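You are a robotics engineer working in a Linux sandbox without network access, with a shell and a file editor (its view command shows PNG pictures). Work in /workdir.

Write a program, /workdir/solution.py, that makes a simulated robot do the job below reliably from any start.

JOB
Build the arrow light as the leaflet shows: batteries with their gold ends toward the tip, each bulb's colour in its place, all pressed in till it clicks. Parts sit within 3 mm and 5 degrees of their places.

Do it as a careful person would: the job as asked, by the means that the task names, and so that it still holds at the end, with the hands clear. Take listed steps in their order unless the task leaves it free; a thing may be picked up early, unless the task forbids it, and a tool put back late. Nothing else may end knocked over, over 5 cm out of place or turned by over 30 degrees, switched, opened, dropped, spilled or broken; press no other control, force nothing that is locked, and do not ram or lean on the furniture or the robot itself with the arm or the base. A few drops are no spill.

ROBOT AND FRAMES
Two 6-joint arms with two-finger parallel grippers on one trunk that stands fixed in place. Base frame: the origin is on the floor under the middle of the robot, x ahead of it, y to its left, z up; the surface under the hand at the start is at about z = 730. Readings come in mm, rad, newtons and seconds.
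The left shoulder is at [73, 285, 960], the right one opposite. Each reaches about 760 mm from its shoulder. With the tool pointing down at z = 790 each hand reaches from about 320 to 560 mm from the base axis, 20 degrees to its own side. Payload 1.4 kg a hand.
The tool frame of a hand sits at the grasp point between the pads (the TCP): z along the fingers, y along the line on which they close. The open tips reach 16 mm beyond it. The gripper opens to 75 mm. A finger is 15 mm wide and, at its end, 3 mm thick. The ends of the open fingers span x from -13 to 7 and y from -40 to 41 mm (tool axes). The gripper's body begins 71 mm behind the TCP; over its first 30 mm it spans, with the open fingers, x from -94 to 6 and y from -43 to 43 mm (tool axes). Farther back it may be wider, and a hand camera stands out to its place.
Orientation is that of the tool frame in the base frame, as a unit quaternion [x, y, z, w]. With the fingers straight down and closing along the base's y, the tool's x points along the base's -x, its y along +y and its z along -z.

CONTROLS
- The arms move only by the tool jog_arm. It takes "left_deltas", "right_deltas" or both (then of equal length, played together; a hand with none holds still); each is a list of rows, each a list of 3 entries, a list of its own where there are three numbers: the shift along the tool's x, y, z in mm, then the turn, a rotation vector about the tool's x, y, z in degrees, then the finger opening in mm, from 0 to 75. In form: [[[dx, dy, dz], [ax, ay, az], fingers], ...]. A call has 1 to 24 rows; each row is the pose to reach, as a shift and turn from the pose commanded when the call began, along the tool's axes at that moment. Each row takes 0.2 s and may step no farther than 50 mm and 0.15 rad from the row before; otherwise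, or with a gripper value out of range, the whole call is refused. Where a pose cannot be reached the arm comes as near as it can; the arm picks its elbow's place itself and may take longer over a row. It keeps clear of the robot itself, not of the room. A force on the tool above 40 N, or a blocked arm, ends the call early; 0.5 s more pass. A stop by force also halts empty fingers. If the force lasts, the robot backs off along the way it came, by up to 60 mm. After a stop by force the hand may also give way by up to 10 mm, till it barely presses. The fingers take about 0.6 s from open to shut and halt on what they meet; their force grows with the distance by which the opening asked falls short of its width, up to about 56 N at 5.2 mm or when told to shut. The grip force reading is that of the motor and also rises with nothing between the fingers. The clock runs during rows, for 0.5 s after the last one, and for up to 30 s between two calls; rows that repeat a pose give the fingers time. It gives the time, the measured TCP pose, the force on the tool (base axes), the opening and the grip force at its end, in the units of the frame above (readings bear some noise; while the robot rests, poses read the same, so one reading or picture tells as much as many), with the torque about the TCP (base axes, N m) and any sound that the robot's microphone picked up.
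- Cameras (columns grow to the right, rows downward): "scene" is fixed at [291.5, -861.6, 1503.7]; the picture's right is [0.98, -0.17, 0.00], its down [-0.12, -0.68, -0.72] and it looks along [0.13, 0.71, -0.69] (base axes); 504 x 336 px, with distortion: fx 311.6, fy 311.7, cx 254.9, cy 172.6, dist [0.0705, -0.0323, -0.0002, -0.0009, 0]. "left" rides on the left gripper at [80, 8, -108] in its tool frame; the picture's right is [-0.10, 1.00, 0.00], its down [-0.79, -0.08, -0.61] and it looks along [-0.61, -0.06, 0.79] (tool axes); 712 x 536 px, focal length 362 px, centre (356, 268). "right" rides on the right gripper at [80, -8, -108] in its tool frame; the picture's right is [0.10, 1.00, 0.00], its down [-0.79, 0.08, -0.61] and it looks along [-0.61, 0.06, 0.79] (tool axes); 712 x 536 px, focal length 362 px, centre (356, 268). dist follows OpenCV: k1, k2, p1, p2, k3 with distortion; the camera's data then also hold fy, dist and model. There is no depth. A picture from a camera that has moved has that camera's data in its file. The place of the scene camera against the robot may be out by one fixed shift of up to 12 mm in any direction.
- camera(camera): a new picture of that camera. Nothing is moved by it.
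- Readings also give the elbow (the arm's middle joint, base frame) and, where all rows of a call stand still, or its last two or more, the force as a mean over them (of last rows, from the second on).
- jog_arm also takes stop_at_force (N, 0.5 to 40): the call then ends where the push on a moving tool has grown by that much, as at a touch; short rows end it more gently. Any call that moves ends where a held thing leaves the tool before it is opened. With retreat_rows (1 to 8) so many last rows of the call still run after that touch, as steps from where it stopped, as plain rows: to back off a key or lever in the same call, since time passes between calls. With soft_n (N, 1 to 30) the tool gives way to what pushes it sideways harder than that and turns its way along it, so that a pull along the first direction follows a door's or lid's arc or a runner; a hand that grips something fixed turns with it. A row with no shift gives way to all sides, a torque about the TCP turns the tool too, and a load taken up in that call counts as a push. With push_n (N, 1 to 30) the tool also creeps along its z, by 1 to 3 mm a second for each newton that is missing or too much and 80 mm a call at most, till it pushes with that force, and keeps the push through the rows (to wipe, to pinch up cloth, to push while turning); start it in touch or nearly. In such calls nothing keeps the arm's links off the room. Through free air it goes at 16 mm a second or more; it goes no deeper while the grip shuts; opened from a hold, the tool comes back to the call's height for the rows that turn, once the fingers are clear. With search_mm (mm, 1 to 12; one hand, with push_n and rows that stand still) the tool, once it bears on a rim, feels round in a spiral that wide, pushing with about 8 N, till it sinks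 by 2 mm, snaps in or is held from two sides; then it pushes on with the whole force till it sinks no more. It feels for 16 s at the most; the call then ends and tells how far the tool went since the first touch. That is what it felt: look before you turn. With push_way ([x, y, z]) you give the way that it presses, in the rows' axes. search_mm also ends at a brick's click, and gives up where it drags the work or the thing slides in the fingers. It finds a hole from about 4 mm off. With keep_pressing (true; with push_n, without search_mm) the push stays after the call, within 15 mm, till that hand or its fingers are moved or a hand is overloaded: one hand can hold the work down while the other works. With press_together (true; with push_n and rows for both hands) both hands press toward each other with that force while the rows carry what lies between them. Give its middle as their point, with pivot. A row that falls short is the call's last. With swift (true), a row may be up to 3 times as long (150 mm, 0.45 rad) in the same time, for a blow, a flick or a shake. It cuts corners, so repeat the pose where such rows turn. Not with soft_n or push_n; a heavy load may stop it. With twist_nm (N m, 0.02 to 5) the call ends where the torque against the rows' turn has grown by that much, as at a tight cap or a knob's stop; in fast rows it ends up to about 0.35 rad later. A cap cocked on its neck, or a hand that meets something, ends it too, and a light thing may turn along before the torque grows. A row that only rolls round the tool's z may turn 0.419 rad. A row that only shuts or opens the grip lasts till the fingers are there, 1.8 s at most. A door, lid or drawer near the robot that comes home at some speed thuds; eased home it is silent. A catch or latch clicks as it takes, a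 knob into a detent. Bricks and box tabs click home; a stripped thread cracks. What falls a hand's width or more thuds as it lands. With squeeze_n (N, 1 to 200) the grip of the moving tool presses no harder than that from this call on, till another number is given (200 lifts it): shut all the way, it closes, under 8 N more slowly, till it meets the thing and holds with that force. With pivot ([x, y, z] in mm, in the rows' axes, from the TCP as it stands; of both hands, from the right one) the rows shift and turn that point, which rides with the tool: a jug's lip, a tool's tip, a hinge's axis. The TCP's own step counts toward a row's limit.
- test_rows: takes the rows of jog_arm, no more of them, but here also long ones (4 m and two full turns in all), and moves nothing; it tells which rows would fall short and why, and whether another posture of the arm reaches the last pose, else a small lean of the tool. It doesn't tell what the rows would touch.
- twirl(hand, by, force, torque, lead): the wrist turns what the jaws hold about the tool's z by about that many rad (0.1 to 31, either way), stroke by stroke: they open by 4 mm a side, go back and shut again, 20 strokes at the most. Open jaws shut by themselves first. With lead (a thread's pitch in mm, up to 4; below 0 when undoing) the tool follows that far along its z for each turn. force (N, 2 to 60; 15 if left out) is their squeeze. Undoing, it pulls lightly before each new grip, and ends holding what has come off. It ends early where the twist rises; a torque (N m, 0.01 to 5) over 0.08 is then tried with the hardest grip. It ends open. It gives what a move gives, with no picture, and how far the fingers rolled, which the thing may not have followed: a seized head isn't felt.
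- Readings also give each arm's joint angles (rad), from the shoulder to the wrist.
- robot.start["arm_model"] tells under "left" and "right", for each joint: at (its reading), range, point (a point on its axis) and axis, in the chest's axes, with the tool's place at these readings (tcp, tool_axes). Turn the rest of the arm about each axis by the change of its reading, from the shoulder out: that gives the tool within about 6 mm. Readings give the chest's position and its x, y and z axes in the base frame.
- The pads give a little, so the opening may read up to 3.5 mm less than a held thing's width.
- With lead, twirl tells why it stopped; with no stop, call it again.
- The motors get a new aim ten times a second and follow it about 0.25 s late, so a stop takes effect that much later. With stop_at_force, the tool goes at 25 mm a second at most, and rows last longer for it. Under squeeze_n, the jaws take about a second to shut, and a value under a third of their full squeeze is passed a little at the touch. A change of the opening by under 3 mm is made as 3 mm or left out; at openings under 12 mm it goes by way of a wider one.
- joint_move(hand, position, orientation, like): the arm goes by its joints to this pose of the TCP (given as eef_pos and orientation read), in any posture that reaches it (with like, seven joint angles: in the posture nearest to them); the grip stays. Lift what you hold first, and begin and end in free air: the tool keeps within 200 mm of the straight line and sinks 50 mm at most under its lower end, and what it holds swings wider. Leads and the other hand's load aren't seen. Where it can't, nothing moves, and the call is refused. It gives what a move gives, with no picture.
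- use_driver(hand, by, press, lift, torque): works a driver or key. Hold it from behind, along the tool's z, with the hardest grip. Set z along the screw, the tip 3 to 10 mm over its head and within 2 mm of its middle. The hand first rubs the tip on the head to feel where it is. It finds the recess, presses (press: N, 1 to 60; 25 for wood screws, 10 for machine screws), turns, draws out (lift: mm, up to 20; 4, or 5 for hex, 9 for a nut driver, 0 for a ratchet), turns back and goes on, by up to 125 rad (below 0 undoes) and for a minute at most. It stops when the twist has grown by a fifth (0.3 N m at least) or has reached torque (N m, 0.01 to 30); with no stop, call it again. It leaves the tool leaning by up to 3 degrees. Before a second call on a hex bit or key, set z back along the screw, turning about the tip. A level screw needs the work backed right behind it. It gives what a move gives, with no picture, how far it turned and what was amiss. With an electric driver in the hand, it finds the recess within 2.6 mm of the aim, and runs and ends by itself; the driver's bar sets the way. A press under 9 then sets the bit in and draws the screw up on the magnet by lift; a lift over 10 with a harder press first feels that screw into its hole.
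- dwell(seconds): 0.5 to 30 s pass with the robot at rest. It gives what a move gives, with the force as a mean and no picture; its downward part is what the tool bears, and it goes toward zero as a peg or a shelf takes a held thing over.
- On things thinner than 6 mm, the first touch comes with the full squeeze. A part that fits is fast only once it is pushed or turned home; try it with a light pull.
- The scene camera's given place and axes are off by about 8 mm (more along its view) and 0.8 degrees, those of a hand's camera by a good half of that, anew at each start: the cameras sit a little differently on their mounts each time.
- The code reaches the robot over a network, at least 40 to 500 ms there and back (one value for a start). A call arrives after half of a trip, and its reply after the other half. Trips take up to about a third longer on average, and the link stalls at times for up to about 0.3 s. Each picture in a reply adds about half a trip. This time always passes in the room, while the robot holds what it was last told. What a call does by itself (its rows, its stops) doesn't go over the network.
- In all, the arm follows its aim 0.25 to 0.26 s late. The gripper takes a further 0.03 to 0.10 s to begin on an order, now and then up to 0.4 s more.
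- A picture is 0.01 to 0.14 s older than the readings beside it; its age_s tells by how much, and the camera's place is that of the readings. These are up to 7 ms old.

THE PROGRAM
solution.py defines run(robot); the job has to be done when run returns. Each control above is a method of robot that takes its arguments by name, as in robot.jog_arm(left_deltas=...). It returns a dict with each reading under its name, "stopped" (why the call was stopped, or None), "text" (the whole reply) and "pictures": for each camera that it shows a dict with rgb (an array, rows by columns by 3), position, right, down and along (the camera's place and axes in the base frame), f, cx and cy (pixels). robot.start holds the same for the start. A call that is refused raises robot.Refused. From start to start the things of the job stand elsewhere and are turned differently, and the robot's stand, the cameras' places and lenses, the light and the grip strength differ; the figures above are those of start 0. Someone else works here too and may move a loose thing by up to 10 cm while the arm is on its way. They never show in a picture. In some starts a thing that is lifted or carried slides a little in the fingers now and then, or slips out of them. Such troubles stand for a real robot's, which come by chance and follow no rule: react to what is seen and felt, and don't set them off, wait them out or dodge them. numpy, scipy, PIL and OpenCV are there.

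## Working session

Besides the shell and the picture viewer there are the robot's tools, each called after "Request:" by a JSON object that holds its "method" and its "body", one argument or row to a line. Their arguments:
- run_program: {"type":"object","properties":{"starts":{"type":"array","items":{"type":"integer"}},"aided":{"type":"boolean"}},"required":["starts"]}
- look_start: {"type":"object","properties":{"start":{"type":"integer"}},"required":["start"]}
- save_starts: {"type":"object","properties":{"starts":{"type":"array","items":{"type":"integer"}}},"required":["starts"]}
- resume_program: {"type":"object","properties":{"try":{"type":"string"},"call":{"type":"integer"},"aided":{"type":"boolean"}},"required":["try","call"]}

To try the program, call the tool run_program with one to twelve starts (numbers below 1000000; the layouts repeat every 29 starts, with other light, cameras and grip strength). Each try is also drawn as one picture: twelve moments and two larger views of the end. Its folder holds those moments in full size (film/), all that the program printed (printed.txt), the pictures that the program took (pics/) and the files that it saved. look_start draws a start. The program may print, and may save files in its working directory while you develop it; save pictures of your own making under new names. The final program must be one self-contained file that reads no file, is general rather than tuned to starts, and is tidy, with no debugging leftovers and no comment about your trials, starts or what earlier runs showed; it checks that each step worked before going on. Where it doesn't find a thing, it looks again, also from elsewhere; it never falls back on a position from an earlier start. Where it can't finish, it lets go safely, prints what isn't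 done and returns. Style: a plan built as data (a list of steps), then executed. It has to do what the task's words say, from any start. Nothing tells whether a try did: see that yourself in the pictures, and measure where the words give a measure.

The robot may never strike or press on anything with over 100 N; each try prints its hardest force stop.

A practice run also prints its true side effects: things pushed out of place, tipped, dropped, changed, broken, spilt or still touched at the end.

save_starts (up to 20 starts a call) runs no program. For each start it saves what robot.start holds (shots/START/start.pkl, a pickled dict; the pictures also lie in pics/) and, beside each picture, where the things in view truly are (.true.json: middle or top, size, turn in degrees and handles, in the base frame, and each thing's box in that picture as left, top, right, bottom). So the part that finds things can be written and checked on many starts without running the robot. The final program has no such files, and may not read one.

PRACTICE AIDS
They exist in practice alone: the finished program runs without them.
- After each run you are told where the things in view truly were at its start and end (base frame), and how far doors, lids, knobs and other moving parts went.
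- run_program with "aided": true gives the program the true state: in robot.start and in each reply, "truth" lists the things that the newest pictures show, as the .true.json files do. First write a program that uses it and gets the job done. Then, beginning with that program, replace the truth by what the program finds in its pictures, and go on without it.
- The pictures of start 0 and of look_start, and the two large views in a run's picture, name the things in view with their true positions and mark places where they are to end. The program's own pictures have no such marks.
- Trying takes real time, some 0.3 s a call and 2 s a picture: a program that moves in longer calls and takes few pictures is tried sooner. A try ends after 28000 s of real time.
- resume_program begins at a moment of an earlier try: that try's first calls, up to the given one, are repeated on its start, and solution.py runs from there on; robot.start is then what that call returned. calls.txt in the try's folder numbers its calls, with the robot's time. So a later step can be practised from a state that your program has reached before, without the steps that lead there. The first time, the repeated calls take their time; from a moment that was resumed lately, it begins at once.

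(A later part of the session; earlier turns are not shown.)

```bash
cd /workdir && sed -n 318,392p src/job.py
```

```text
            self.held = None
        if part.kind != 'case' and part not in self.loose:
            self.loose.append(Part(part.kind, raised(place, TABLE + 15 - place[2, 3]), 1000, part.snags))

    # ------------------------------------------------------------ the case

    def awkwardness(self, C):
        """How hard the arms would find the work with the case at each of the poses C."""
        total = np.zeros(len(C))
        for hand, tools, cost in self.working_poses:
            still = np.isfinite(total)
            total[still] += (strain(self.arms[hand], C[still, None] @ tools, 40) + cost).min(1)
        return total

    def face_grasp(self, face, C):
        """The best grasp with which the left hand can put the face on the case at C, or None."""
        arm, ground, seat = self.arms['left'], Ground([(SHAPES['face'].blocks, face.T)]), C @ PLAN[3].seat
        options = [cheapest(((cost, Grasp(hold, tool, cost)) for cost, tool in
                             feasible(arm, ground, tools, costs + strain(arm, seat @ inv(face.T) @ tools, 45), hold.opening, 50, 0)
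                             if self.way_for(arm, 'face', face.T, seat, inv(tool) @ face.T) is not None), 3)
                   for hold, tools, costs in grasps(HOLDS['face'], face.T)]
        best = cheapest(filter(None, options))

    def free_places(self, xs, yaws):
        """The poses at which the case would stand free, and the room round it at each."""
        x, y, yaw = combinations(xs, range(-100, 161, 20), yaws)
        ground, places = self.ground(case=False), pose(rz(yaw), np.c_[x, y, np.full(len(x), TABLE)])
        feet = apply(places, CASE_FOOT)
        room = np.array([ground.room(X) for X in feet])
        free = (feet[..., 0].min(1) > STAND_FRONT) & (feet[..., 0].max(1) < LEAFLET) & (room >= 9)
        return places[free], room[free]

    def place_case(self):
        """Stands the case where both arms can do all the work on it."""
        for _ in range(5):
            self.find_case()
            faces = [part for part in self.loose if part.kind == 'face']
            face = max(faces, key=lambda part: part.score) if faces else self.find('face')
            places, room = self.free_places(range(280, 421, 15), range(0, 360, 12))
            rating = self.awkwardness(places) + 30 / room + 2 * (1 - places[:, :3, 0] @ self.case[:3, 0])
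            best = next((i for i in np.argsort(rating)[:60] if np.isfinite(rating[i]) and self.face_grasp(face, places[i])), None)
            if self.awkwardness(self.case[None])[0] < (np.inf if best is None else rating[best] + 5) and self.face_grasp(face, self.case):
                return
            if best is None:
                raise Failed('no room for the case')
            self.move_case(places[best])
        raise Failed('the case does not stay in place')

    def move_case(self, goal):
        """Carries the case to goal, or as far toward it as one grasp allows."""
        C, ground = self.case, self.ground()
        holds = sorted(((cost, arm, Grasp(hold, tool, cost)) for arm in self.arms.values() for hold, tools, costs in grasps(HOLDS['case'], C)
                        for cost, tool in itertools.islice(feasible(arm, ground, tools, costs, hold.opening, 90), 60)), key=lambda h: h[0])
        stops = sorted(self.free_places(range(300, 501, 25), range(0, 360, 20))[0], key=lambda Q: np.linalg.norm(apply(Q - goal, CASE_FOOT)))
        for Q in [goal] + stops[:150]:
            for _, arm, grasp in holds:
                G = inv(grasp.tool) @ C
                if strain(arm, Q @ inv(G), 90) < 2 and self.way_for(arm, 'case', C, Q, G) is not None:
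                    self.use(arm.hand).opening = grasp.hold.opening
                    arm.travel(raised(grasp.tool, 55))
                    if 'case' not in self.look().found or np.linalg.norm((self.case - C)[:3, 3]) > 15:
                        return
                    self.close_on(Part('case', self.case), grasp._replace(tool=self.case @ inv(G)))
                    self.bring(raised(Q @ inv(self.held.G), 30))
                    self.put_down(raised(Q @ inv(self.held.G), -3))
                    return self.cal.place('case', Q, 5, 8)
        raise Failed('no way to move the case')

    # ------------------------------------------------------------ the small parts

    def placing(self, arm, ground, step, G):
        """The best (cost, pose) of the tool for putting in the step's part when it is held as G, or None."""
        fitting = FITTINGS[step.kind]
        tools, cost = placings(step.kind, raised(self.case @ step.seat, fitting.rest), G)
```

```bash
cd /workdir && cat src/parts.py src/see.py
```

```text
# ---------------------------------------------------------------- finding the loose parts

LEVELS = TABLE + np.array([0, BOARD_TOP, CASE_RIM + FACE_PLATE])


class Part:
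    """A loose part. Bulbs, batteries and the knob have z along their axis, toward the globe's top,
    the gold end and the lid; a bulb's origin is the middle of its globe.

    flat tells that it rests squarely on what is under it, snags how often it gave trouble."""

    def __init__(self, kind, T, score=0., snags=0):
        self.kind, self.T, self.score, self.snags, self.flat = kind, T, score, snags, False

    @property
    def place(self):
        return self.T[:3, 3]

    def overlaps(self, other):
        reach = {'face': 400, 'plaque': 60, 'battery': 13}.get(self.kind, 20) if self.kind == other.kind else 12
        return np.linalg.norm(self.place - other.place) < reach


def filled(mask, size):
    mask = cv2.morphologyEx(mask.astype(np.uint8), cv2.MORPH_CLOSE, cv2.getStructuringElement(cv2.MORPH_ELLIPSE, (size, size)))
    return cv2.drawContours(mask, cv2.findContours(mask, cv2.RETR_EXTERNAL, cv2.CHAIN_APPROX_SIMPLE)[0], -1, 1, -1)


def hulls_of(mask):
    return [cv2.convexHull(c) for c in cv2.findContours(filled(mask, 3), cv2.RETR_EXTERNAL, cv2.CHAIN_APPROX_SIMPLE)[0]]


def on_table(X):
    return 150 < X[0] < (780 if X[1] < -200 else 690) and abs(X[1]) < 730 and TABLE - 6 < X[2] < TABLE + 90


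def spots(view, mask, radius, level):
    """The middles, at that level, of the patches that are about twice radius thick."""
    depth, found = cv2.distanceTransform(np.pad(mask, 1), cv2.DIST_L2, 5)[1:-1, 1:-1], []
    rows, cols = np.nonzero((depth >= cv2.dilate(depth, np.ones((7, 7), np.uint8))) & (depth > 2.5))
    for i in np.argsort(-depth[rows, cols])[:150]:
        X = view.on_level([cols[i], rows[i]], level)
        away = apply(inv(view.camera), X)[2]
        size = depth[rows[i], cols[i]] * away / view.f / radius
        if on_table(X) and away < 560 and .55 < size < 1.7 and all(np.linalg.norm(X - Y) > 1.4 * radius for Y in found):
            found.append(X)
    return found


def share_of(view, mask, where):
    where = where & view.mask
    return mask[where].mean() if where.any() else 0.


def outward_shape(kind, T):
    """What shows of a part at T; a standing bulb's stem is inside something."""
    return GLOBES[kind] if kind in GLOBES and T[2, 2] > .95 else SHAPES[kind]


def judge(view, kind, T):
    """How much speaks for that part at T, and the share of its edges that the picture shows."""
    shape = outward_shape(kind, T)
    seen = evidence([(view, view.camera)], shape, T)[0]
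    if len(seen) < 14:
        return -99., 0.
    score, share = (seen - .4).sum(), seen.mean()
    if kind in ROUND:
        patch = shape.patch(view, inv(view.camera) @ T)
        if kind == 'battery':
            wanted = [(patch == 1, view.colour('gold') | view.colour('yellow'), .15), (patch == 2, view.colour('navy'), .4)]
        else:
            wanted = [(patch == 1, view.colour('dim' if kind == 'knob' else kind), .35)]
        for where, mask, least in wanted:
            if (where & view.mask).sum() > 25 and share_of(view, mask, where) < least:
                return -99., 0.
        if kind in COLOUR_CHANNEL:
            stem = (patch == 2) & view.mask
            score -= .25 * np.sqrt(stem.sum()) * share_of(view, view.colour('wood') | view.colour(kind), stem)
    return score, share


def best_guess(view, kind, guesses, doubt, keep=4):
    """The best of the guessed poses after fitting, as a Part, or None."""
    sights, best = [(view, view.camera)], None
    if len(guesses) > keep:
        guesses = sorted(guesses, key=lambda T: -(evidence(sights, outward_shape(kind, T), T, 4)[0] - .4).sum())[:keep]
    for T in guesses:
        T = fit(sights, outward_shape(kind, T), T, doubt(T), (7, 5, 4, 3, 2, 2))[0]
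        score, share = judge(view, kind, T)
        if share > (.72 if kind == 'knob' else .45) and on_table(T[:3, 3]) and (best is None or score > best.score):
            best = Part(kind, T, score)
    return best


def best_of(parts):
    return max(filter(None, parts), key=lambda part: part.score, default=None)


def lying_doubt(swing, tilt, shift, rise):
    return lambda T: outer_spread(T, [tilt, tilt, swing], [shift, shift, rise])


def rested(view, part, ground):
    """The part fitted again as resting squarely on what is under it, where that fits as well."""
    kind, axis = part.kind, part.T[:3, 2 if part.kind in ROUND else 0]
    if kind == 'face' or (kind in GLOBES and axis[2] > .95) or (kind == 'knob' and axis[2] < .8):
        return part
    best = None
    for level in LEVELS:
        T = pose(rz(heading(axis)) @ LYING[kind][:3, :3], view.on_level(view.sees(part.place), level + LYING[kind][2, 3]))
        under = ground.heights(apply(T, FEET[kind]))
        square = (np.abs(under[[0, 2]] - level) < 1).all()
        if abs(T[2, 3] - part.place[2]) < 12 and (square or (kind in GLOBES and abs(under[0, 0] - level) < 1)):
            again = best_guess(view, kind, [T if square else pose(part.T[:3, :3], T[:3, 3])], lying_doubt(8, .7 if square else 6, 5, 1.2))
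            if again and again.score > .85 * part.score - 2:
                again.flat = square
                best = best_of([best, again])
    return best or part


def find_bulbs(view, kind, wanted, ground):
    ball = Body([(lathe([(13.3 * np.sin(a), 13.3 * np.cos(a)) for a in np.linspace(.1, 3.04, 12)], 24), COLOUR_CHANNEL[kind], 1)])
    patches = cv2.drawContours(np.zeros(view.mask.shape, np.uint8), hulls_of(view.colour(kind)), -1, 1, -1)
    for X in filter(wanted, spots(view, patches, 13, TABLE + 22)):
        X = fit([(view, view.camera)], ball, pose(p=X), spread(.1, [12, 12, 9]), (12, 12, 8, 6, 4, 4))[0][:3, 3]
        levels = [view.on_level(view.sees(X), level + 13) for level in LEVELS]
        at = [Y for Y in levels if ground.heights(Y)[2] > Y[2] - 14][-1]
        found = [best_guess(view, kind, [pose(rz(a) @ ry(t), at) for a in range(0, 360, 12) for t in (75, 94)], lying_doubt(15, 6, 6, 2), 6)]
        for top in (HOLDER_TOP, SOCKET_TOP):
            at = view.on_level(view.sees(X), TABLE + top + 18)
            if ground.heights(at)[0] > TABLE + top - 2 and (standing := best_guess(view, kind, [pose(p=at)], lying_doubt(1, 1, 5, 1.5))):
                standing.flat = True
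                standing.score *= 1.25
                found.append(standing)
        yield best_of(found)


def find_batteries(view, wanted):
    navy, done = filled(view.colour('navy'), 5), set()
    labels = cv2.connectedComponents(navy)[1]
    for X in filter(wanted, spots(view, navy, 7, TABLE + 13)):
        rows, cols = np.nonzero(labels == labels[tuple(np.round(view.sees(X)).astype(int)[::-1])])
        near = view.on_level(np.c_[cols, rows], TABLE + 13)
        middle = near[np.linalg.norm(near - X, axis=1) < 40].mean(0)
        if tuple(middle.round()) not in done:
            done.add(tuple(middle.round()))
            anchors = [view.on_level(view.sees(middle), TABLE + z) for z in (8, 17, 28)] + [X]
            guesses = [nudge(pose(rz(a) @ ry(t), at), [0, 0, 0, 0, 0, 7.5]) for at in anchors for a in range(0, 360, 12) for t in (75, 90, 105)]
            yield best_guess(view, 'battery', guesses, lying_doubt(12, 6, 8, 4), 8)


def find_plaque(view, wanted, bulbs):
    text = view.without([(SHAPES['red'].blocks, part.T) for part in bulbs if part.kind == 'red']).colour('pink')
    rows, cols = np.nonzero(text & (cv2.blur(view.colour('white') * np.float32(1), (15, 15)) > .08))
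    points = view.on_level(np.c_[cols, rows], TABLE + 20)[:, :2]
    points = points[(points[:, 0] > 150) & (points[:, 0] < 830) & (np.abs(points[:, 1]) < 760)]
    cells = np.zeros((180, 400), np.uint8)
    index = tuple(((points - [130, -800]) // 4).astype(int).T)
    cells[index] = 1
    count, labels = cv2.connectedComponents(cv2.dilate(cells, np.ones((3, 3), np.uint8)))
    for k in range(1, count):
        letters = points[labels[index] == k]
        if len(letters) < 40 or not wanted(np.r_[letters.mean(0), TABLE]):
            continue
        way = np.linalg.eigh(np.cov(letters.T))[1][:, 1]
        along = (letters - letters.mean(0)) @ way
        length = np.ptp(along)
        if 28 < length < 100:
            middle = view.sees([*(letters.mean(0) + way * (along.max() + along.min()) / 2), TABLE + 20])
            slides = [0] if length > 62 else np.arange(-1, 1.01, .25) * (72 - length) / 2
            guesses = [nudge(pose(rz(heading(way) + a) @ rx(t), view.on_level(middle, TABLE + z)), [0, 0, 0, s, 0, -7])
                       for a in (0, 180) for t in (-18, 0, 18) for z in (14, 19, 24, 32, 56) for s in slides]
            yield best_guess(view, 'plaque', guesses, lying_doubt(5, 8, 6, 4), 8)


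def find_knob(view, wanted):
    for hull in hulls_of(view.colour('dark')) + hulls_of(view.colour('dim')):
        middle, sides, _ = cv2.minAreaRect(hull)
        X = view.on_level(middle, TABLE + 17)
        narrow, wide = np.sort(sides) * apply(inv(view.camera), X)[2] / view.f
        if 14 < narrow and wide < 42 and on_table(X) and view.distance(X) < 560 and wanted(X):
            levels = [view.on_level(middle, level + 10) for level in LEVELS]
            yield best_of(best_guess(view, 'knob', [pose(R, at) for R in turns for at in levels], lying_doubt(15, 2, 6, 2))
                          for turns in ([np.eye(3)], rz(np.arange(0, 360, 20)) @ ry(90)))


def find_face(view):
    for z in (TABLE + 21, TABLE + 3, TABLE + 40):
        for T, share, hits, _ in outline_fits(view, LARGE['face'], z, lying_doubt(10, 4, 30, 10)):
            if share > .7 and hits > 120:
                return Part('face', T, hits * share)
    return None


def find_parts(view, kinds, ground, wanted=lambda X: True):
    """The parts of these kinds that the view shows at the wanted places, the plainest first."""
    parts = [part for kind in COLOUR_CHANNEL if kind in kinds for part in find_bulbs(view, kind, wanted, ground) if part]
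    parts += find_plaque(view, wanted, list(parts)) if 'plaque' in kinds else []
    parts += find_batteries(view, wanted) if 'battery' in kinds else []
    parts += find_knob(view, wanted) if 'knob' in kinds else []
    parts += [find_face(view)] if 'face' in kinds else []
    return distinct(rested(view, part, ground) for part in distinct(part for part in parts if part and part.score > 3))


def distinct(parts):
    kept = []
    for part in sorted(parts, key=lambda p: -p.score):
        if not any(part.overlaps(other) for other in kept):
            kept.append(part)
    return kept


def refit(view, part, ground):
    """Corrects the part's pose from a closer view; tells whether the view shows it."""
    if part.kind == 'face':
        T, share, hits, _ = settle(view, SHAPES['face'], part.T, lying_doubt(3, 1, 5, 3)(part.T))
        best = Part('face', T, hits * share) if share > .68 and hits > 70 else None
    else:
        guesses = [pose(part.T[:3, :3], part.place + [x, y, 0]) for x, y in itertools.product((0, -4, 4), repeat=2)]
        best = best_guess(view, part.kind, guesses, lying_doubt(6, .7, 4, 1.5) if part.flat else lying_doubt(6, 4, 4, 3), 9)
    if best is None:
        best = best_of(find_parts(view, [part.kind], ground, lambda X: np.linalg.norm(X - part.place) < 60))
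        part.flat = bool(best and best.flat)
    if best:
        part.T = best.T
    return best is not None


def is_at(view, kind, T):
    """Whether the view shows a part of that kind at T."""
    best = best_guess(view, kind, [T], lying_doubt(2, 1, 2, 1.5))
    return bool(best) and np.linalg.norm(best.place - T[:3, 3]) < 4


def in_hand(view, kind, G):
    """The pose in the tool of a part that was held as G, from a view in the tool's frame."""
    def attempt(guess, turns, shift):
        T, share, hits, _ = fit([(view, view.camera)], SHAPES[kind], guess, outer_spread(guess, turns, [shift, .7, shift]),
                                (10, 8, 6, 5, 4, 3, 2, 2))
        return share * (hits > 20), T

    swing = 8 if kind in GLOBES or kind == 'knob' else 2
    best = attempt(G, [swing, 3, swing], 1.5)
    for tilt, x, z in itertools.product((0, -14, 14), (0, -5, 5), (0, 5)):
        if best[0] > .7:
            break
        share, T = attempt(pose(ry(tilt) @ G[:3, :3], G[:3, 3] + [x, 0, z]), [swing, 7, swing], 3)
        best = (share, T) if share > best[0] + .1 else best
    return best[1] if best[0] > .45 else G
# ---------------------------------------------------------------- finding the large things

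LARGE = {  # shape, height of its underside, outline, height and colours of that outline
    'case': (case_shape(), TABLE, ARROW, CASE_RIM, ('dim', 'dark')),
    'face': (SHAPES['face'], TABLE + 21, ARROW, FACE_RIM, ('teal',)),
    'board': (board_shape(), TABLE, oblong((0, 0), 145, 110), BOARD_TOP, ('wood',))}
CLOSED = closed_shape()
GRID = np.stack(np.meshgrid(np.arange(110, 860, 5.), np.arange(-860, 860, 5.), indexing='ij'), -1)


def table_colour(pictures):
    """The commonest plain, light colour in the upper part of the pictures."""
    px = np.vstack([p['rgb'][:300:6, ::6].reshape(-1, 3) for p in pictures]).astype(float) + 1
    px = px[(px[:, 2] > .97 * px[:, 0]) & (px[:, 2] < 1.35 * px[:, 0]) & (px[:, 2] < 1.3 * px[:, 1])]
    return np.median(px[px[:, 1] > .6 * np.percentile(px[:, 1], 80)], axis=0)


def from_above(view, image, z):
    """The image laid on the level z over GRID; zero where it shows nothing."""
    X = apply(inv(view.camera), np.dstack([GRID, np.full(GRID.shape[:2], z)]))
    px = np.where((X[..., 2:] > 60) & (X[..., 2:] < 750), view.pixels(X), -9).astype(np.float32)
    return cv2.remap((image * view.mask).astype(np.float32), px[..., 0], px[..., 1], cv2.INTER_LINEAR)


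def bare_table(views):
    """Over GRID: how far it is to the nearest place that the views do not show as bare table."""
    votes = sum(from_above(view, view.colour('table') - .4, TABLE) for view in views)
    bare = cv2.morphologyEx((votes > 0).astype(np.uint8), cv2.MORPH_CLOSE, np.ones((3, 3), np.uint8))
    return 5 * cv2.distanceTransform(np.pad(bare, 1), cv2.DIST_L2, 5)[1:-1, 1:-1]


def outline_matches(view, outline, z, colour):
    """The turns and places at which the outline best covers that colour."""
    same, other = from_above(view, view.colour(colour), z), from_above(view, ~view.colour(colour), z)
    if same.sum() < 300:
        return []
    i, j = np.nonzero(cv2.blur(same, (15, 15)) > min(.3, cv2.blur(same, (15, 15)).max() / 2))
    crop = np.s_[max(i.min() - 20, 0):i.max() + 20, max(j.min() - 20, 0):j.max() + 20]
    found = []
    for yaw in range(0, 360, 6):
        inside = np.zeros((81, 81), np.float32)
        corners = outline @ rz(yaw)[:2, :2].T / 5 + 40
        cv2.fillPoly(inside, [np.round(corners[:, ::-1] * 16).astype(np.int32)], 1, shift=4)
        around = cv2.dilate(inside, np.ones((9, 9), np.uint8)) - inside
        score = sum(cv2.filter2D(image[crop], -1, kernel / inside.sum(), borderType=cv2.BORDER_CONSTANT)
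                    for image, kernel in ((same, inside - 1.5 * around), (other, -.4 * inside)))
        found.append((score.max(), yaw, GRID[crop][np.unravel_index(score.argmax(), score.shape)]))
    best = []
    for score, yaw, at in sorted(found, key=lambda f: -f[0]):
        if score > .2 and all(abs((yaw - b[0] + 180) % 360 - 180) > 25 for b in best):
            best.append((yaw, at))
    return best[:3]


def coarse(view, colour):
    """The view with nothing but that colour's patches, their holes filled."""
    patches = cv2.morphologyEx(view.colour(colour).astype(np.uint8), cv2.MORPH_CLOSE, np.ones((5, 5), np.uint8))
    cv2.drawContours(patches, cv2.findContours(patches, cv2.RETR_EXTERNAL, cv2.CHAIN_APPROX_SIMPLE)[0], -1, 1, -1)
    plain = copy.copy(view)
    plain.im = cv2.GaussianBlur(np.dstack([patches * np.float32(170)] * 3), (0, 0), 1.5)
    plain.mask = cv2.erode(view.mask.astype(np.uint8), np.ones((13, 13), np.uint8)) > 0
    return plain


def shifted_guesses(view, shape, T):
    """The few places within 16 mm of T at which the view best bears out the thing's edges."""
    P, normal, signed, channel = shape.samples(view, inv(view.camera) @ T)
    if len(P) < 20:
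        return []
    guesses, scores = pose(p=combinations(range(-16, 17, 4), range(-16, 17, 4), [0]).T) @ T, []
    reach = max(3, round(2.4 * view.f / view.distance(T[:3, 3])))
    for guess in guesses:
        strength = view.edges(view.sees(apply(guess, P)), normal, signed, channel, reach)[1]
        scores.append(np.minimum(strength / 14, 1).sum())
    return guesses[np.argsort(scores)[-3:]]


def settle(view, shape, T, doubt, enough=.85):
    """Fits a large thing near T, also from shifted guesses if it does not fit well at once."""
    def attempt(guess):
        return fit([(view, view.camera)], shape, guess, doubt, (8, 6, 5, 4, 3, 3, 2, 2))

    best = attempt(T)
    if best[1] < enough:
        best = max([best] + [attempt(guess) for guess in shifted_guesses(view, shape, T)], key=lambda f: f[1])
    for shift in 3.5 * np.vstack([np.eye(3), -np.eye(3)]):
        if .25 < best[1] < enough:
            best = max(best, attempt(nudge(best[0], np.r_[0, 0, 0, shift])), key=lambda f: f[1])
    return best


def outline_fits(view, large, z, doubt):
    """Fits of a large thing at about the height z, wherever its outline matches; doubt gives the doubt about a guess."""
    shape, _, outline, height, colours = large
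    for colour in colours:
        for yaw, at in outline_matches(view, outline, z + .7 * height, colour):
            T = pose(rz(yaw), [*at, z])
            for seen, model, reaches in ((coarse(view, colour), Slab(outline, height), (30, 30, 20, 20, 12, 8, 5, 5)),
                                         (view, shape, (14, 14, 10, 10))):
                yield settle(view, shape, fit([(seen, view.camera)], model, T, doubt(T), reaches)[0], doubt(T))


class Sight:
    """Keeps the calibration and the places of the large things up to date from the hands' pictures."""

    def __init__(self):
        self.cal, self.white, self.large, self.closed = Calibration(), {}, dict(LARGE), False

    def close(self, closed):
        """Notes whether the case has the face on."""
        self.closed, self.large['case'] = closed, (CLOSED, TABLE, ARROW, CASE_RIM + FACE_RIM, ('teal',)) if closed else LARGE['case']

    def learn_fingers(self, hand, shots):
        """Finds the camera's place on the hand from where it sees the fingertips."""
        pictures = [shot[0] for shot in shots]
        self.white[hand] = table_colour(pictures)
        view = View(dict(pictures[0], rgb=np.percentile([p['rgb'] for p in pictures], 80, axis=0)), self.white[hand])
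        fingers = finger_shape(np.median([shot[2] for shot in shots]))
        fits = [fit([(view, np.eye(4))], fingers, inv(nudge(MOUNT[hand], np.r_[0, 0, 0, x, y, 0])), spread(.2, 6),
                    (10, 10, 7, 5, 3, 3, 2, 2)) for x, y in itertools.product((-5, 0, 5), repeat=2)]
        T, share, _, told = max(fits, key=lambda f: f[2])
        if share > .7:
            self.cal.learn(lambda x: inv(self.cal.mount(hand, x)), hand, None, T, told)
        return share > .7

    def view(self, hand, shot):
        picture, q, width = shot
        self.cal.travel(hand, q)
        view = View(picture, self.white[hand])
        view.hand, view.q, view.found = hand, q, set()
        view.mask = finger_mask(view, self.cal.mount(hand), width, 4)
        self.aim(view)
        return view

    def aim(self, view):
        view.camera = self.cal.camera(view.hand, view.q)
        view.tool = view.camera @ inv(self.cal.mount(view.hand))

    def accept(self, view, name, found, least=70):
        T, share, hits, told = found
        if share < .68 or hits < least:
            return False
        model, seen = self.cal.sighting(view.hand, view.q, name), inv(view.camera) @ T
        if name not in self.cal.height or not self.cal.learn(model, view.hand, name, seen, told, 30):
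            if hits < 130:
                return False
            before = copy.deepcopy(self.cal.__dict__)
            self.cal.place(name, pose(T[:3, :3], [*T[:2, 3], self.large[name][1]]))
            if not self.cal.learn(model, view.hand, name, seen, told, 30):
                self.cal.__dict__ = before
                return False
        view.found.add(name)
        self.aim(view)
        return True

    def track(self, view, name, least=70):
        """Follows a large thing by at least so many edge samples; where it is not, searches the view for it."""
        shape, z = self.large[name][:2]
        if name in self.cal.height:
            T = self.cal.thing(name)
            if len(shape.samples(view, inv(view.camera) @ T)[0]) < 1.3 * least:
                return False
            if self.accept(view, name, settle(view, shape, T, self.cal.doubt(view.hand, view.q, T, 2, 4)), least):
                return True
        fits = outline_fits(view, self.large[name], z, lambda T: self.cal.doubt(view.hand, view.q, T, 10, 30))
        return any(self.accept(view, name, found) for found in fits)

    def survey(self, hand, shots, names):
        """Learns from a round of pictures; gives them as views."""
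        self.learn_fingers(hand, shots)
        views = [self.view(hand, shot) for shot in shots]
        for _ in range(2):
            for view in views:
                self.cal.travel(hand, view.q)
                self.aim(view)
                for name in names:
                    self.track(view, name)
        return views
```

```bash
cd /workdir && cat src/shapes.py src/cal.py src/dev.py
```

```text
# ---------------------------------------------------------------- the kit (mm; x toward the arrow's tip)

ARROW = np.array([[-142.5, -55], [27.5, -55], [27.5, -100], [142.5, 0], [27.5, 100], [27.5, 55], [-142.5, 55]])
SOCKETS = [(u, v) for u in (-114.5, -64.5, -14.5) for v in (33, -33)] + [(49.5, 52), (49.5, -52), (105.5, 0)]
CRADLES = [(-93.5, 0), (-35.5, 0)]
SHAFT = (52.5, 0)
PEGS = [(-99.5, 0), (-29.5, 0)]
HOLDERS = [(-110 + 55 * i, -80) for i in range(5)] + [(-82.5 + 55 * i, -28) for i in range(4)]
CASE_RIM, SOCKET_TOP, FACE_PLATE, FACE_RIM, BOARD_TOP, HOLDER_TOP = 34., 42., 4., 18., 9., 23.6


def oblong(at, half_x, half_y):
    return np.array(at) + np.array([[-1, -1], [1, -1], [1, 1], [-1, 1]]) * [half_x, half_y]


def add_sockets(shape):
    for at in SOCKETS:
        shape.circle(at, 6., SOCKET_TOP - .55, -1, GREY)
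        shape.circle(at, 9.55, SOCKET_TOP, 1, GREY)
        shape.post(at, 9.5, 0, SOCKET_TOP - .6)


def add_face(shape, z):
    shape.wall(ARROW, 3, z, z + FACE_RIM)
    shape.prism(ARROW[[0, 1, 5, 6]], z, z + FACE_PLATE)
    shape.prism(ARROW[2:5], z, z + FACE_PLATE)
    shape.outline(ARROW, z + FACE_RIM, 1, TEAL)
    shape.outline(inset(ARROW, 3), z + FACE_RIM, -1, GREY)
    shape.outline(ARROW, z, 1, TEAL)


def case_shape():
    shape = Shape()
    shape.wall(ARROW, 3, 0, CASE_RIM)
    shape.outline(ARROW, CASE_RIM, 0, GREY)
    shape.outline(inset(ARROW, 3), CASE_RIM, -1, GREY)
    shape.outline(ARROW, .8, -1, GREY)
    add_sockets(shape)
    shape.circle(SHAFT, 8, 38.3, 1, GREY)
    shape.post(SHAFT, 8, 0, 38)
    shape.blocks += [ring(3, 48, 8, SHAFT), at_height(ARROW[[0, 1, 5, 6]], 10)]
    shape.blocks += [at_height(oblong((u + du, dv), 3, 1.5), 21.4) for u, _ in CRADLES for du in (-13, 13) for dv in (-9.2, 9.2)]
    return shape


def face_shape():
    shape = Shape()
    add_face(shape, 0)
    for at in SOCKETS:
        shape.circle(at, 10.1, FACE_PLATE, -1, TEAL)
    shape.circle(SHAFT, 8.55, FACE_PLATE, -1, TEAL)
    return shape


def closed_shape():
    shape = Shape()
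    add_face(shape, CASE_RIM)
    shape.wall(ARROW, 3, 0, CASE_RIM)
    shape.outline(ARROW, .8, -1, GREY)
    add_sockets(shape)
    return shape


def board_shape():
    shape = Shape()
    shape.outline(oblong((0, 0), 145, 110), BOARD_TOP, 1, YELLOW, 7.)
    for at in HOLDERS:
        shape.circle(at, 6.3, HOLDER_TOP, -1, GREY)
        shape.circle(at, 10.9, HOLDER_TOP, 0, GREY)
        shape.post(at, 10.9, 0, HOLDER_TOP - .2)
    shape.blocks += [at_height(oblong((0, 0), 145, 110), BOARD_TOP)] + [ring(3.5, 16, 8, (u, 30)) for u in (50, 120)]
    shape.blocks += [at_height(oblong((u, 30), 16, 11), 20) for u in (-100, -25)]
    return shape


GLOBE = [(5.6, -14), (8.1, -12.9), (10.3, -11), (12, -7.4), (12.75, -4), (12.85, 0), (12.65, 4), (11.8, 7.4),
         (10.1, 10.2), (7.9, 12.3), (5, 13.7), (.5, 14.5)]
STEM = [(4.4, -32.5), (5.6, -31.3), (5.6, -14)]
STEM_BLOCKS = [lathe([(5.6, z - 6), (5.6, z)], 12) for z in (-14, -20, -26)]
BATTERY = [(7, -25), (7, 24)]
KNOB = [(10.55, -10), (10.55, 7), (9.7, 9.6)]
LETTERS = [(-34.5, -7.5, -34.5, 7.5, 1.6), (-21.9, -7.5, -18, 3, 1.55), (-10.4, -7.5, -14.2, 3, 1.55), (-5.05, -7.5, -5.05, 7.5, 1.6),
           (5.6, -7.5, 1.9, -1.8, 1.55), (9, 6.55, 21, 6.55, 1.25), (15.1, -7.5, 15.1, 5, 1.6), (29.4, -7.5, 29.4, -1.5, 1.6),
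           (27.7, 2, 24.3, 7.3, 1.5), (31.1, 2, 34.5, 7.3, 1.5), (-32.5, 6.55, -27.5, 6.55, 1.25), (-3, 6.55, 2, 6.55, 1.25)]


def plaque_shape():
    shape = Shape()
    for s in (-1, 1):
        shape.line((-47, 14 * s, 7), (47, 14 * s, 7), (0, 0, 0), ANY, 4.)
        shape.line((52 * s, -9, 7), (52 * s, 9, 7), (0, 0, 0), ANY, 2.)
        for x0, y0, x1, y1, half in LETTERS:
            side = s * np.cross([0, 0, 1], unit([x1 - x0, y1 - y0, 0]))
            shape.line((x0, y0, 7) - half * side, (x1, y1, 7) - half * side, side, RED, 2.)
    shape.blocks = [np.vstack([at_height(oblong((x, 0), 13, 14), z) for z in (-7, 7)]) for x in (-39, -13, 13, 39)]
    return shape


def knob_shape():
    top = Shape()
    top.circle((0, 0), 7.3, 10, 1, GREY, 24)
    top.post((0, 0), 9.7, -10, 9.9)
    return Body([(lathe(KNOB), GREY, -1)], edges=top)


COLOUR_CHANNEL = {'red': RED, 'yellow': YELLOW, 'blue': BLUE}
SHAPES = {'battery': Body([(lathe([(7, 10), BATTERY[1]]), YELLOW, 1), (lathe([BATTERY[0], (7, 10)]), BLUE, 1)], 10),
          'face': face_shape(), 'plaque': plaque_shape(), 'knob': knob_shape(),
          **{kind: Body([(lathe(GLOBE), channel, 1), (lathe(STEM), ANY, 0)], -14) for kind, channel in COLOUR_CHANNEL.items()}}
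GLOBES = {kind: Body([(lathe(GLOBE), channel, 1)]) for kind, channel in COLOUR_CHANNEL.items()}
FACE_BOARD = [at_height(oblong((0, 0), 155, 115), BOARD_TOP), at_height(oblong((0, 0), 125, 50), 21)]
CASE_FOOT = at_height(np.vstack([a + np.outer(np.linspace(0, 1, 14), b - a) * size + a * (size - 1)
                                 for a, b in zip(ARROW, np.roll(ARROW, -1, 0)) for size in (1, .66, .33)]), 3)
ROUND = ('battery', 'knob', *COLOUR_CHANNEL)
LYING = {'battery': pose(ry(90), (0, 0, 7)), 'plaque': pose(p=(0, 0, 7)), 'knob': pose(p=(0, 0, 10)),
         **{kind: pose(ry(75), (0, 0, 12.9)) for kind in COLOUR_CHANNEL}}
FEET = {'battery': [(0, 0, z) for z in (0, -12, 12, -23, 23)], 'knob': [(0, 0, 0)],
        'plaque': [(0, 0, 0)] + [(x, y, 0) for x in (-48, -24, 0, 24, 48) for y in (-11, 11)],
        **{kind: [(0, 0, z) for z in (0, -18, -24, -30)] for kind in COLOUR_CHANNEL}}
# ---------------------------------------------------------------- self-calibration

TABLE = 730.
MOUNT = {'left': pose(rotm(np.radians([-28.45, -31.35, 91.75])), [79.4, 7.9, -108.2]),
         'right': pose(rotm(np.radians([-30.56, -27.71, 81.07])), [79.7, -7.9, -106.8])}
FINGER_BACK = [(6.3, 15.5), (-4.5, 15.5), (-9.9, 10), (-14.3, 5), (-18.3, 0), (-23.5, -8), (-28.5, -18), (-31.8, -28), (-36, -40)]
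FINGER_THICK = [(2.85, 14), (4.4, 5), (6.1, -5), (7.5, -12), (10.6, -20), (13.9, -28), (17.5, -36)]


def finger_shape(opening):
    shape = Shape()
    for s in (-1, 1):
        y = s * opening / 2
        for a, b in zip(FINGER_BACK[:6], FINGER_BACK[1:]):
            shape.line((a[0], y, a[1]), (b[0], y, b[1]), (0, -s, 0), GREY, 1.5)
        for a, b in zip(FINGER_THICK[:5], FINGER_THICK[1:]):
            shape.line((6.3, y + s * a[0], a[1]), (6.3, y + s * b[0], b[1]), (0, s, 0), GREY, 1.5)
        shape.line((6.3, y + s * .6, 15.1), (6.3, y + s * 2.2, 15.1), (0, 0, 1), GREY, .4)
    return shape


def finger_mask(view, mount, opening, margin):
    """True where the picture is free of the gripper."""
    mask = np.ones(view.mask.shape, np.uint8)
    polygons = [[(8, y, -60) for y in (-75, 75)] + [(8, y, -104) for y in (75, -75)]]
    for s in (-1, 1):
        y = s * opening / 2
        outer = [(6.3, y + s * t, z) for t, z in [(2.5, 15.5)] + FINGER_THICK + [(26, -50), (30, -62)]]
        polygons.append(outer + [(-45, y, -62)] + [(x, y, z) for x, z in FINGER_BACK[::-1]])
        polygons.append(outer + [(6.3, y, -62), (6.3, y, 15.5)])
    for polygon in polygons:
        cv2.fillPoly(mask, [np.round(view.pixels(apply(inv(mount), polygon))).astype(np.int32)], 0)
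    mask[470:] = 0
    return cv2.erode(mask, cv2.getStructuringElement(cv2.MORPH_ELLIPSE, (2 * margin + 1,) * 2)) > 0


class Calibration:
    """A Kalman filter over each arm's errors and the places of the large flat things.

    An arm has fixed joint offsets, a slack that renews itself as the arm travels, an error of its camera's
    mount, a shift and a tilt of its base, and errors of its links' lengths. A thing has a turn and a place."""

    SLACK = np.radians([.28, .21, .28, .42, .35, .35])
    ARM, SIZE = 25, 59

    def __init__(self):
        self.at = {'left': 0, 'right': 25, 'case': 50, 'face': 53, 'board': 56}
        usual = [np.r_[0, .01, np.zeros(19), .005 * s, -.016, -1, -1.7] for s in SIDE.values()]
        spreads = np.r_[np.radians([.6, .6, .6, 3.2, 1.5, 2.5]), self.SLACK, np.radians([.35] * 3), 3.5, 3.5, 6, 2.5, 2, 2, .006, .008, 2.5, 2]
        self.x, self.P = np.r_[usual[0], usual[1], np.zeros(9)], np.diag(np.r_[spreads, spreads, np.ones(9)] ** 2)
        self.ahead = {hand: np.array([400, 300 * s, 800.]) for hand, s in SIDE.items()}
        self.lever = {hand: fk(hand, ik(hand, pose(down(), self.ahead[hand])), True)[1][:3] for hand in SIDE}
        self.height, self.last = {}, {}

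    def errors(self, hand, x=None):
        return (self.x if x is None else x)[self.at[hand]:self.at[hand] + self.ARM]

    def offset(self, hand, x=None):
        return self.errors(hand, x)[:6] + self.errors(hand, x)[6:12]

    def base(self, hand, x=None):
        """The readings are about right in place for a hand straight ahead, whatever the offsets and the tilt."""
        errors = self.errors(hand, x)
        return pinned(rotm([*errors[21:23], 0]), self.ahead[hand], self.ahead[hand] + errors[18:21] - self.lever[hand] @ errors[:6])

    def mount(self, hand, x=None):
        return nudge(MOUNT[hand], self.errors(hand, x)[12:18])

    def tool(self, hand, q, x=None):
        return self.base(hand, x) @ fk(hand, q + self.offset(hand, x), stretch=self.errors(hand, x)[23:])

    def joints(self, hand, T):
        """The joint readings that put the tool at T."""
        return ik(hand, inv(self.base(hand)) @ T, self.errors(hand)[23:]) - self.offset(hand)

    def camera(self, hand, q, x=None):
        return self.tool(hand, q, x) @ self.mount(hand, x)

    def thing(self, name, x=None):
        x, i = self.x if x is None else x, self.at[name]
        return pose(rotm([0, 0, x[i]]), [x[i + 1], x[i + 2], self.height[name]])

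    def place(self, name, T, turn=10., shift=30.):
        """Starts a thing's estimate anew."""
        s = slice(self.at[name], self.at[name] + 3)
        self.height[name] = T[2, 3]
        self.x[s] = np.arctan2(T[1, 0], T[0, 0]), T[0, 3], T[1, 3]
        self.P[s], self.P[:, s] = 0, 0
        self.P[s, s] = np.diag([np.radians(turn), shift, shift]) ** 2

    def loosen(self, name, turn, shift):
        """Allows that the thing was nudged."""
        s = slice(self.at[name], self.at[name] + 3)
        self.P[s, s] += np.diag([np.radians(turn), shift, shift]) ** 2

    def travel(self, hand, q):
        s = slice(self.at[hand] + 6, self.at[hand] + 12)
        keep = .95 * np.exp(-np.linalg.norm(q - self.last.get(hand, q)) / .7)
        self.last[hand] = q
        self.x[s] *= keep
        self.P[s] *= keep
        self.P[:, s] *= keep
        self.P[s, s] += np.diag(self.SLACK ** 2) * (1 - keep ** 2)

    def linear(self, model, hand, name, x):
        T, J = model(x), np.zeros((6, self.SIZE))
        used = list(range(self.at[hand], self.at[hand] + self.ARM)) + (list(range(self.at[name], self.at[name] + 3)) if name else [])
        for i in used:
            J[:, i] = gap(T, model(x + 1e-5 * np.eye(self.SIZE)[i])) / 1e-5
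        return T, J

    def learn(self, model, hand, name, seen, told, gate=np.inf):
        """Takes in that model(x) was seen as seen, with the inverse covariance told."""
        noise = np.linalg.inv(told + spread(30, 200)) * 4 + np.linalg.inv(spread(.03, .1))
        x = self.x
        for _ in range(3):
            T, J = self.linear(model, hand, name, x)
            miss = gap(T, seen) + J @ (x - self.x)
            S = J @ self.P @ J.T + noise
            gain = np.linalg.solve(S, J @ self.P).T
            x = self.x + gain @ miss
        surprise = miss @ np.linalg.solve(S, miss)
        if surprise > gate:
            return False
        self.x, self.P = x, self.P - gain @ S @ gain.T
        self.P = (self.P + self.P.T) / 2
        return True

    def sighting(self, hand, q, name):
        return lambda x: inv(self.camera(hand, q, x)) @ self.thing(name, x)

    def doubt(self, hand, q, T, turn, shift):
        """The inverse covariance with which a camera expects a thing that lies flat somewhere near T."""
        J = self.linear(lambda x: inv(self.camera(hand, q, x)) @ T, hand, None, self.x)[1]
        return np.linalg.inv(J @ self.P @ J.T + np.linalg.inv(spread([.1, .1, turn], [shift, shift, .3])))
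import pickle, io, os, time, traceback
np.set_printoptions(precision=1, suppress=True, linewidth=200)
cv2.setNumThreads(1)
G_ = globals()
class Log:
    """Development wrapper that records every call."""
    def __init__(s, robot):
        s.r = robot; s.start = robot.start; s.Refused = robot.Refused; s.log = []; s.n = 0; s.truth = robot.start.get('truth'); s.clock = 0; s.views = []; s.f = open('trace.txt', 'w')
    def say(s, *a):
        print(f'{s.n:4d} {s.clock:5.0f}', *a, file=s.f, flush=True)
    def __getattr__(s, n):
        if n.startswith('__'): raise AttributeError(n)
        def f(**k):
            s.n += 1
            try: r = getattr(s.r, n)(**k)
            except s.Refused as e:
                s.say('   # REFUSED', n, str(e)[:150]); raise
            s.log.append((s.n, n, k, {a: b for a, b in r.items() if a != 'pictures'})); s.last = r; s.clock = r.get('clock', s.clock)
            if n == 'camera': s.truth = r.get('truth')
            for line in r['text'].split('\n'):
                if (':' not in line[:45] and 'allow a turn' not in line and line != 'taken') or any(w in line for w in ('sound', 'click', 'heard', 'thud')): s.say('   #', line[:200])
            if r.get('stopped'): s.say('   # STOP', r['stopped'][:200])
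            return r
        return f
    def save(s):
        pickle.dump((s.log, s.views), open('log.pkl', 'wb'))
def named():
    d = {k: v for k, v in G_.items() if isinstance(v, type) and v.__module__ == Job.__module__}
    d.update(UP=UP, CLOSED=CLOSED); d.update({f'P{i}': s for i, s in enumerate(PLAN)}); d.update({f'H{k}{i}': h for k in HOLDS for i, h in enumerate(HOLDS[k])})
    d.update({'L' + k: v[0] for k, v in LARGE.items()})
    return d
def dump(job, robot, path):
    ids = {id(v): k for k, v in named().items()}; ids[id(robot)] = 'robot'
    class P(pickle.Pickler):
        def persistent_id(s, o): return ids.get(id(o))
    for a in job.arms.values(): a.reply = None
    P(open(path, 'wb')).dump((robot.n, job))
def restore(path, robot):
    d = named(); d['robot'] = robot
    class U(pickle.Unpickler):
        def persistent_load(s, k): return d[k]
    n, job = U(open(path, 'rb')).load()
    if robot is not None: robot.n = n
    job.working_poses = working_poses()
    return job
def f3(C): return f'({C[0,3]:.1f},{C[1,3]:.1f},{heading(C[:2,0]):.1f})'
def fp(p): return f'{p.kind} {p.place} ax{p.T[:3, 2 if p.kind in ROUND else 0].round(2).tolist()} flat={p.flat} s{p.score:.0f}'
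def ft(T): return f'{T[:3,3]} lean{np.degrees(np.arcsin(-T[2,0])):.0f} roll{np.degrees(np.arcsin(T[2,1])):.0f} yaw{heading(-T[:2,0]):.0f}'
def fg(h): return f'{h.G[:3,3]} z{h.G[:3,2].round(2).tolist()} x{h.G[:3,0].round(2).tolist()}'
KEY = {'battery': 'battery', 'plaque': 'plaque', 'knob': 'knob', 'face': 'teal', 'case': 'light case', 'red': 'red push', 'yellow': 'yellow push', 'blue': 'blue push'}
def terr(R, kind, T):
    X = apply(T, [0, 0, {'face': 9, 'case': 24}.get(kind, -9 * (kind in GLOBES))])
    c = [t for t in R.truth or [] if KEY[kind] in t['name']]
    if not c: return ''
    t = min(c, key=lambda t: np.linalg.norm(X - t['centre']))
    return f'err{X - t["centre"]}' + (f' dyaw{(heading(T[:2,0]) - t["yaw"] + 180) % 360 - 180:.1f}' if kind not in ROUND and 'yaw' in t else '')
def instrument(R):
    def wrap(cls, name, after=None, before=None):
        old = getattr(cls, name)
        def new(s, *a, **k):
            if before: R.say(name, before(s, *a, **k))
            r = old(s, *a, **k)
            if after: R.say(name, after(s, r, *a, **k))
            return r
        setattr(cls, name, new)
    def looked(s, v):
        R.views.append(dict(n=R.n, hand=v.hand, q=v.q, camera=v.camera, tool=v.tool, white=s.sight.white[v.hand], width=s.arm.width, mount=s.cal.mount(v.hand), found=set(v.found), truth=R.truth,
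                            things={k: s.cal.thing(k) for k in s.cal.height}, held=s.held and (s.held.part.kind, s.held.G), closed=s.sight.closed))
        return f'{v.hand[0]} {sorted(v.found)} ' + (f3(s.case) + ' ' + terr(R, 'case', s.case) if 'case' in v.found else '')
    wrap(Job, 'look', looked)
    wrap(Job, 'survey', lambda s, r: f'{ {k: f3(s.cal.thing(k)) for k in s.cal.height} }\n' + '\n'.join('        ' + fp(p) for p in s.loose))
    wrap(Job, 'inspect', lambda s, r, p: f'{fp(r)} {terr(R, r.kind, r.T)}' if r else f'NONE at {fp(p)}')
    wrap(Job, 'close_on', lambda s, r, p, g: f'width {s.arm.width:.1f} G {fg(s.held)}', lambda s, p, g: f'{s.arm.hand} {fp(p)} {terr(R, p.kind, p.T)} tool {ft(g.tool)} cost {g.cost:.1f} hold {g.hold.point} {g.hold.width}')
    wrap(Job, 'feel', lambda s, r, v: f'w{s.arm.width:.1f} {fg(s.held)} {terr(R, s.held.part.kind, v.tool @ s.held.G)}')
    wrap(Job, 'move_case', None, lambda s, g: f'{f3(s.case)} -> {f3(g)}')
    wrap(Job, 'set_aside', lambda s, r, *a: fp(s.loose[-1]), lambda s, *a: '')
    wrap(Job, 'lower', lambda s, r, st, t: f'{r} h{s.height_over(t):.1f} off{(s.arm.pose - t)[:2, 3]}', lambda s, st, t: ft(t))
    wrap(Job, 'height_over', lambda s, r, t: f'{r:.1f} F{s.arm.force}')
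    wrap(Job, 'shows', lambda s, r, v, st: f'{r} {terr(R, st.kind, s.case @ st.seat)}')
    wrap(Job, 'press_home', lambda s, r, st, h: f'clicked {st in s.clicked}', lambda s, st, h: f'hard {h}')
    wrap(Job, 'recover', None, lambda s: f'held {bool(s.held)} width {s.arm.width:.1f}')
    wrap(Job, 'drop_it', None, lambda s: '')
    wrap(Job, 'find_case', None, lambda s: '')
    wrap(Arm, 'reach', lambda s, r, T, st: f'{(s.pose - T)[:3, 3]} F{s.force[2]:.1f}')
    wrap(Arm, 'push', None, lambda s, *a, **k: f'{a} {k}')
    old = Job.attempt
    def attempt(s, step):
        try: return old(s, step)
        except Failed as e:
            R.say('FAILED', e, [f'{f.name}:{f.lineno}' for f in traceback.extract_tb(e.__traceback__)][1:]); raise
    Job.attempt = attempt
def run(robot):
    R = Log(robot); instrument(R); cfg = {}
    if os.path.exists('/workdir/cfg.py'): exec(open('/workdir/cfg.py').read(), cfg)
    first, last = 0, cfg.get('last', 99)
    if cfg.get('resume') and robot.start['clock'] > 1:
        job = restore(cfg['resume'], R); first = int(cfg['resume'].split('/c')[-1].split('.')[0])
        for a in job.arms.values(): a.sure = False; a.take(robot.start)
    else: job = Job(R)
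    try:
        for i, step in list(enumerate(PLAN))[first:last + 1]:
            dump(job, R, f'c{i}.pkl'); R.say(f'======== {i} {step.name} cpu {time.process_time():.0f}')
            ok = job.do(step); R.save()
            if not ok: print('GAVE UP', step.name); break
        else: dump(job, R, f'c{i + 1}.pkl')
        job.finish(); print('clicked', len(job.clicked), 'clock', R.clock, 'cpu', round(time.process_time()))
    except Exception:
        R.say(traceback.format_exc()); print(traceback.format_exc()[-600:])
    finally: R.save()
```

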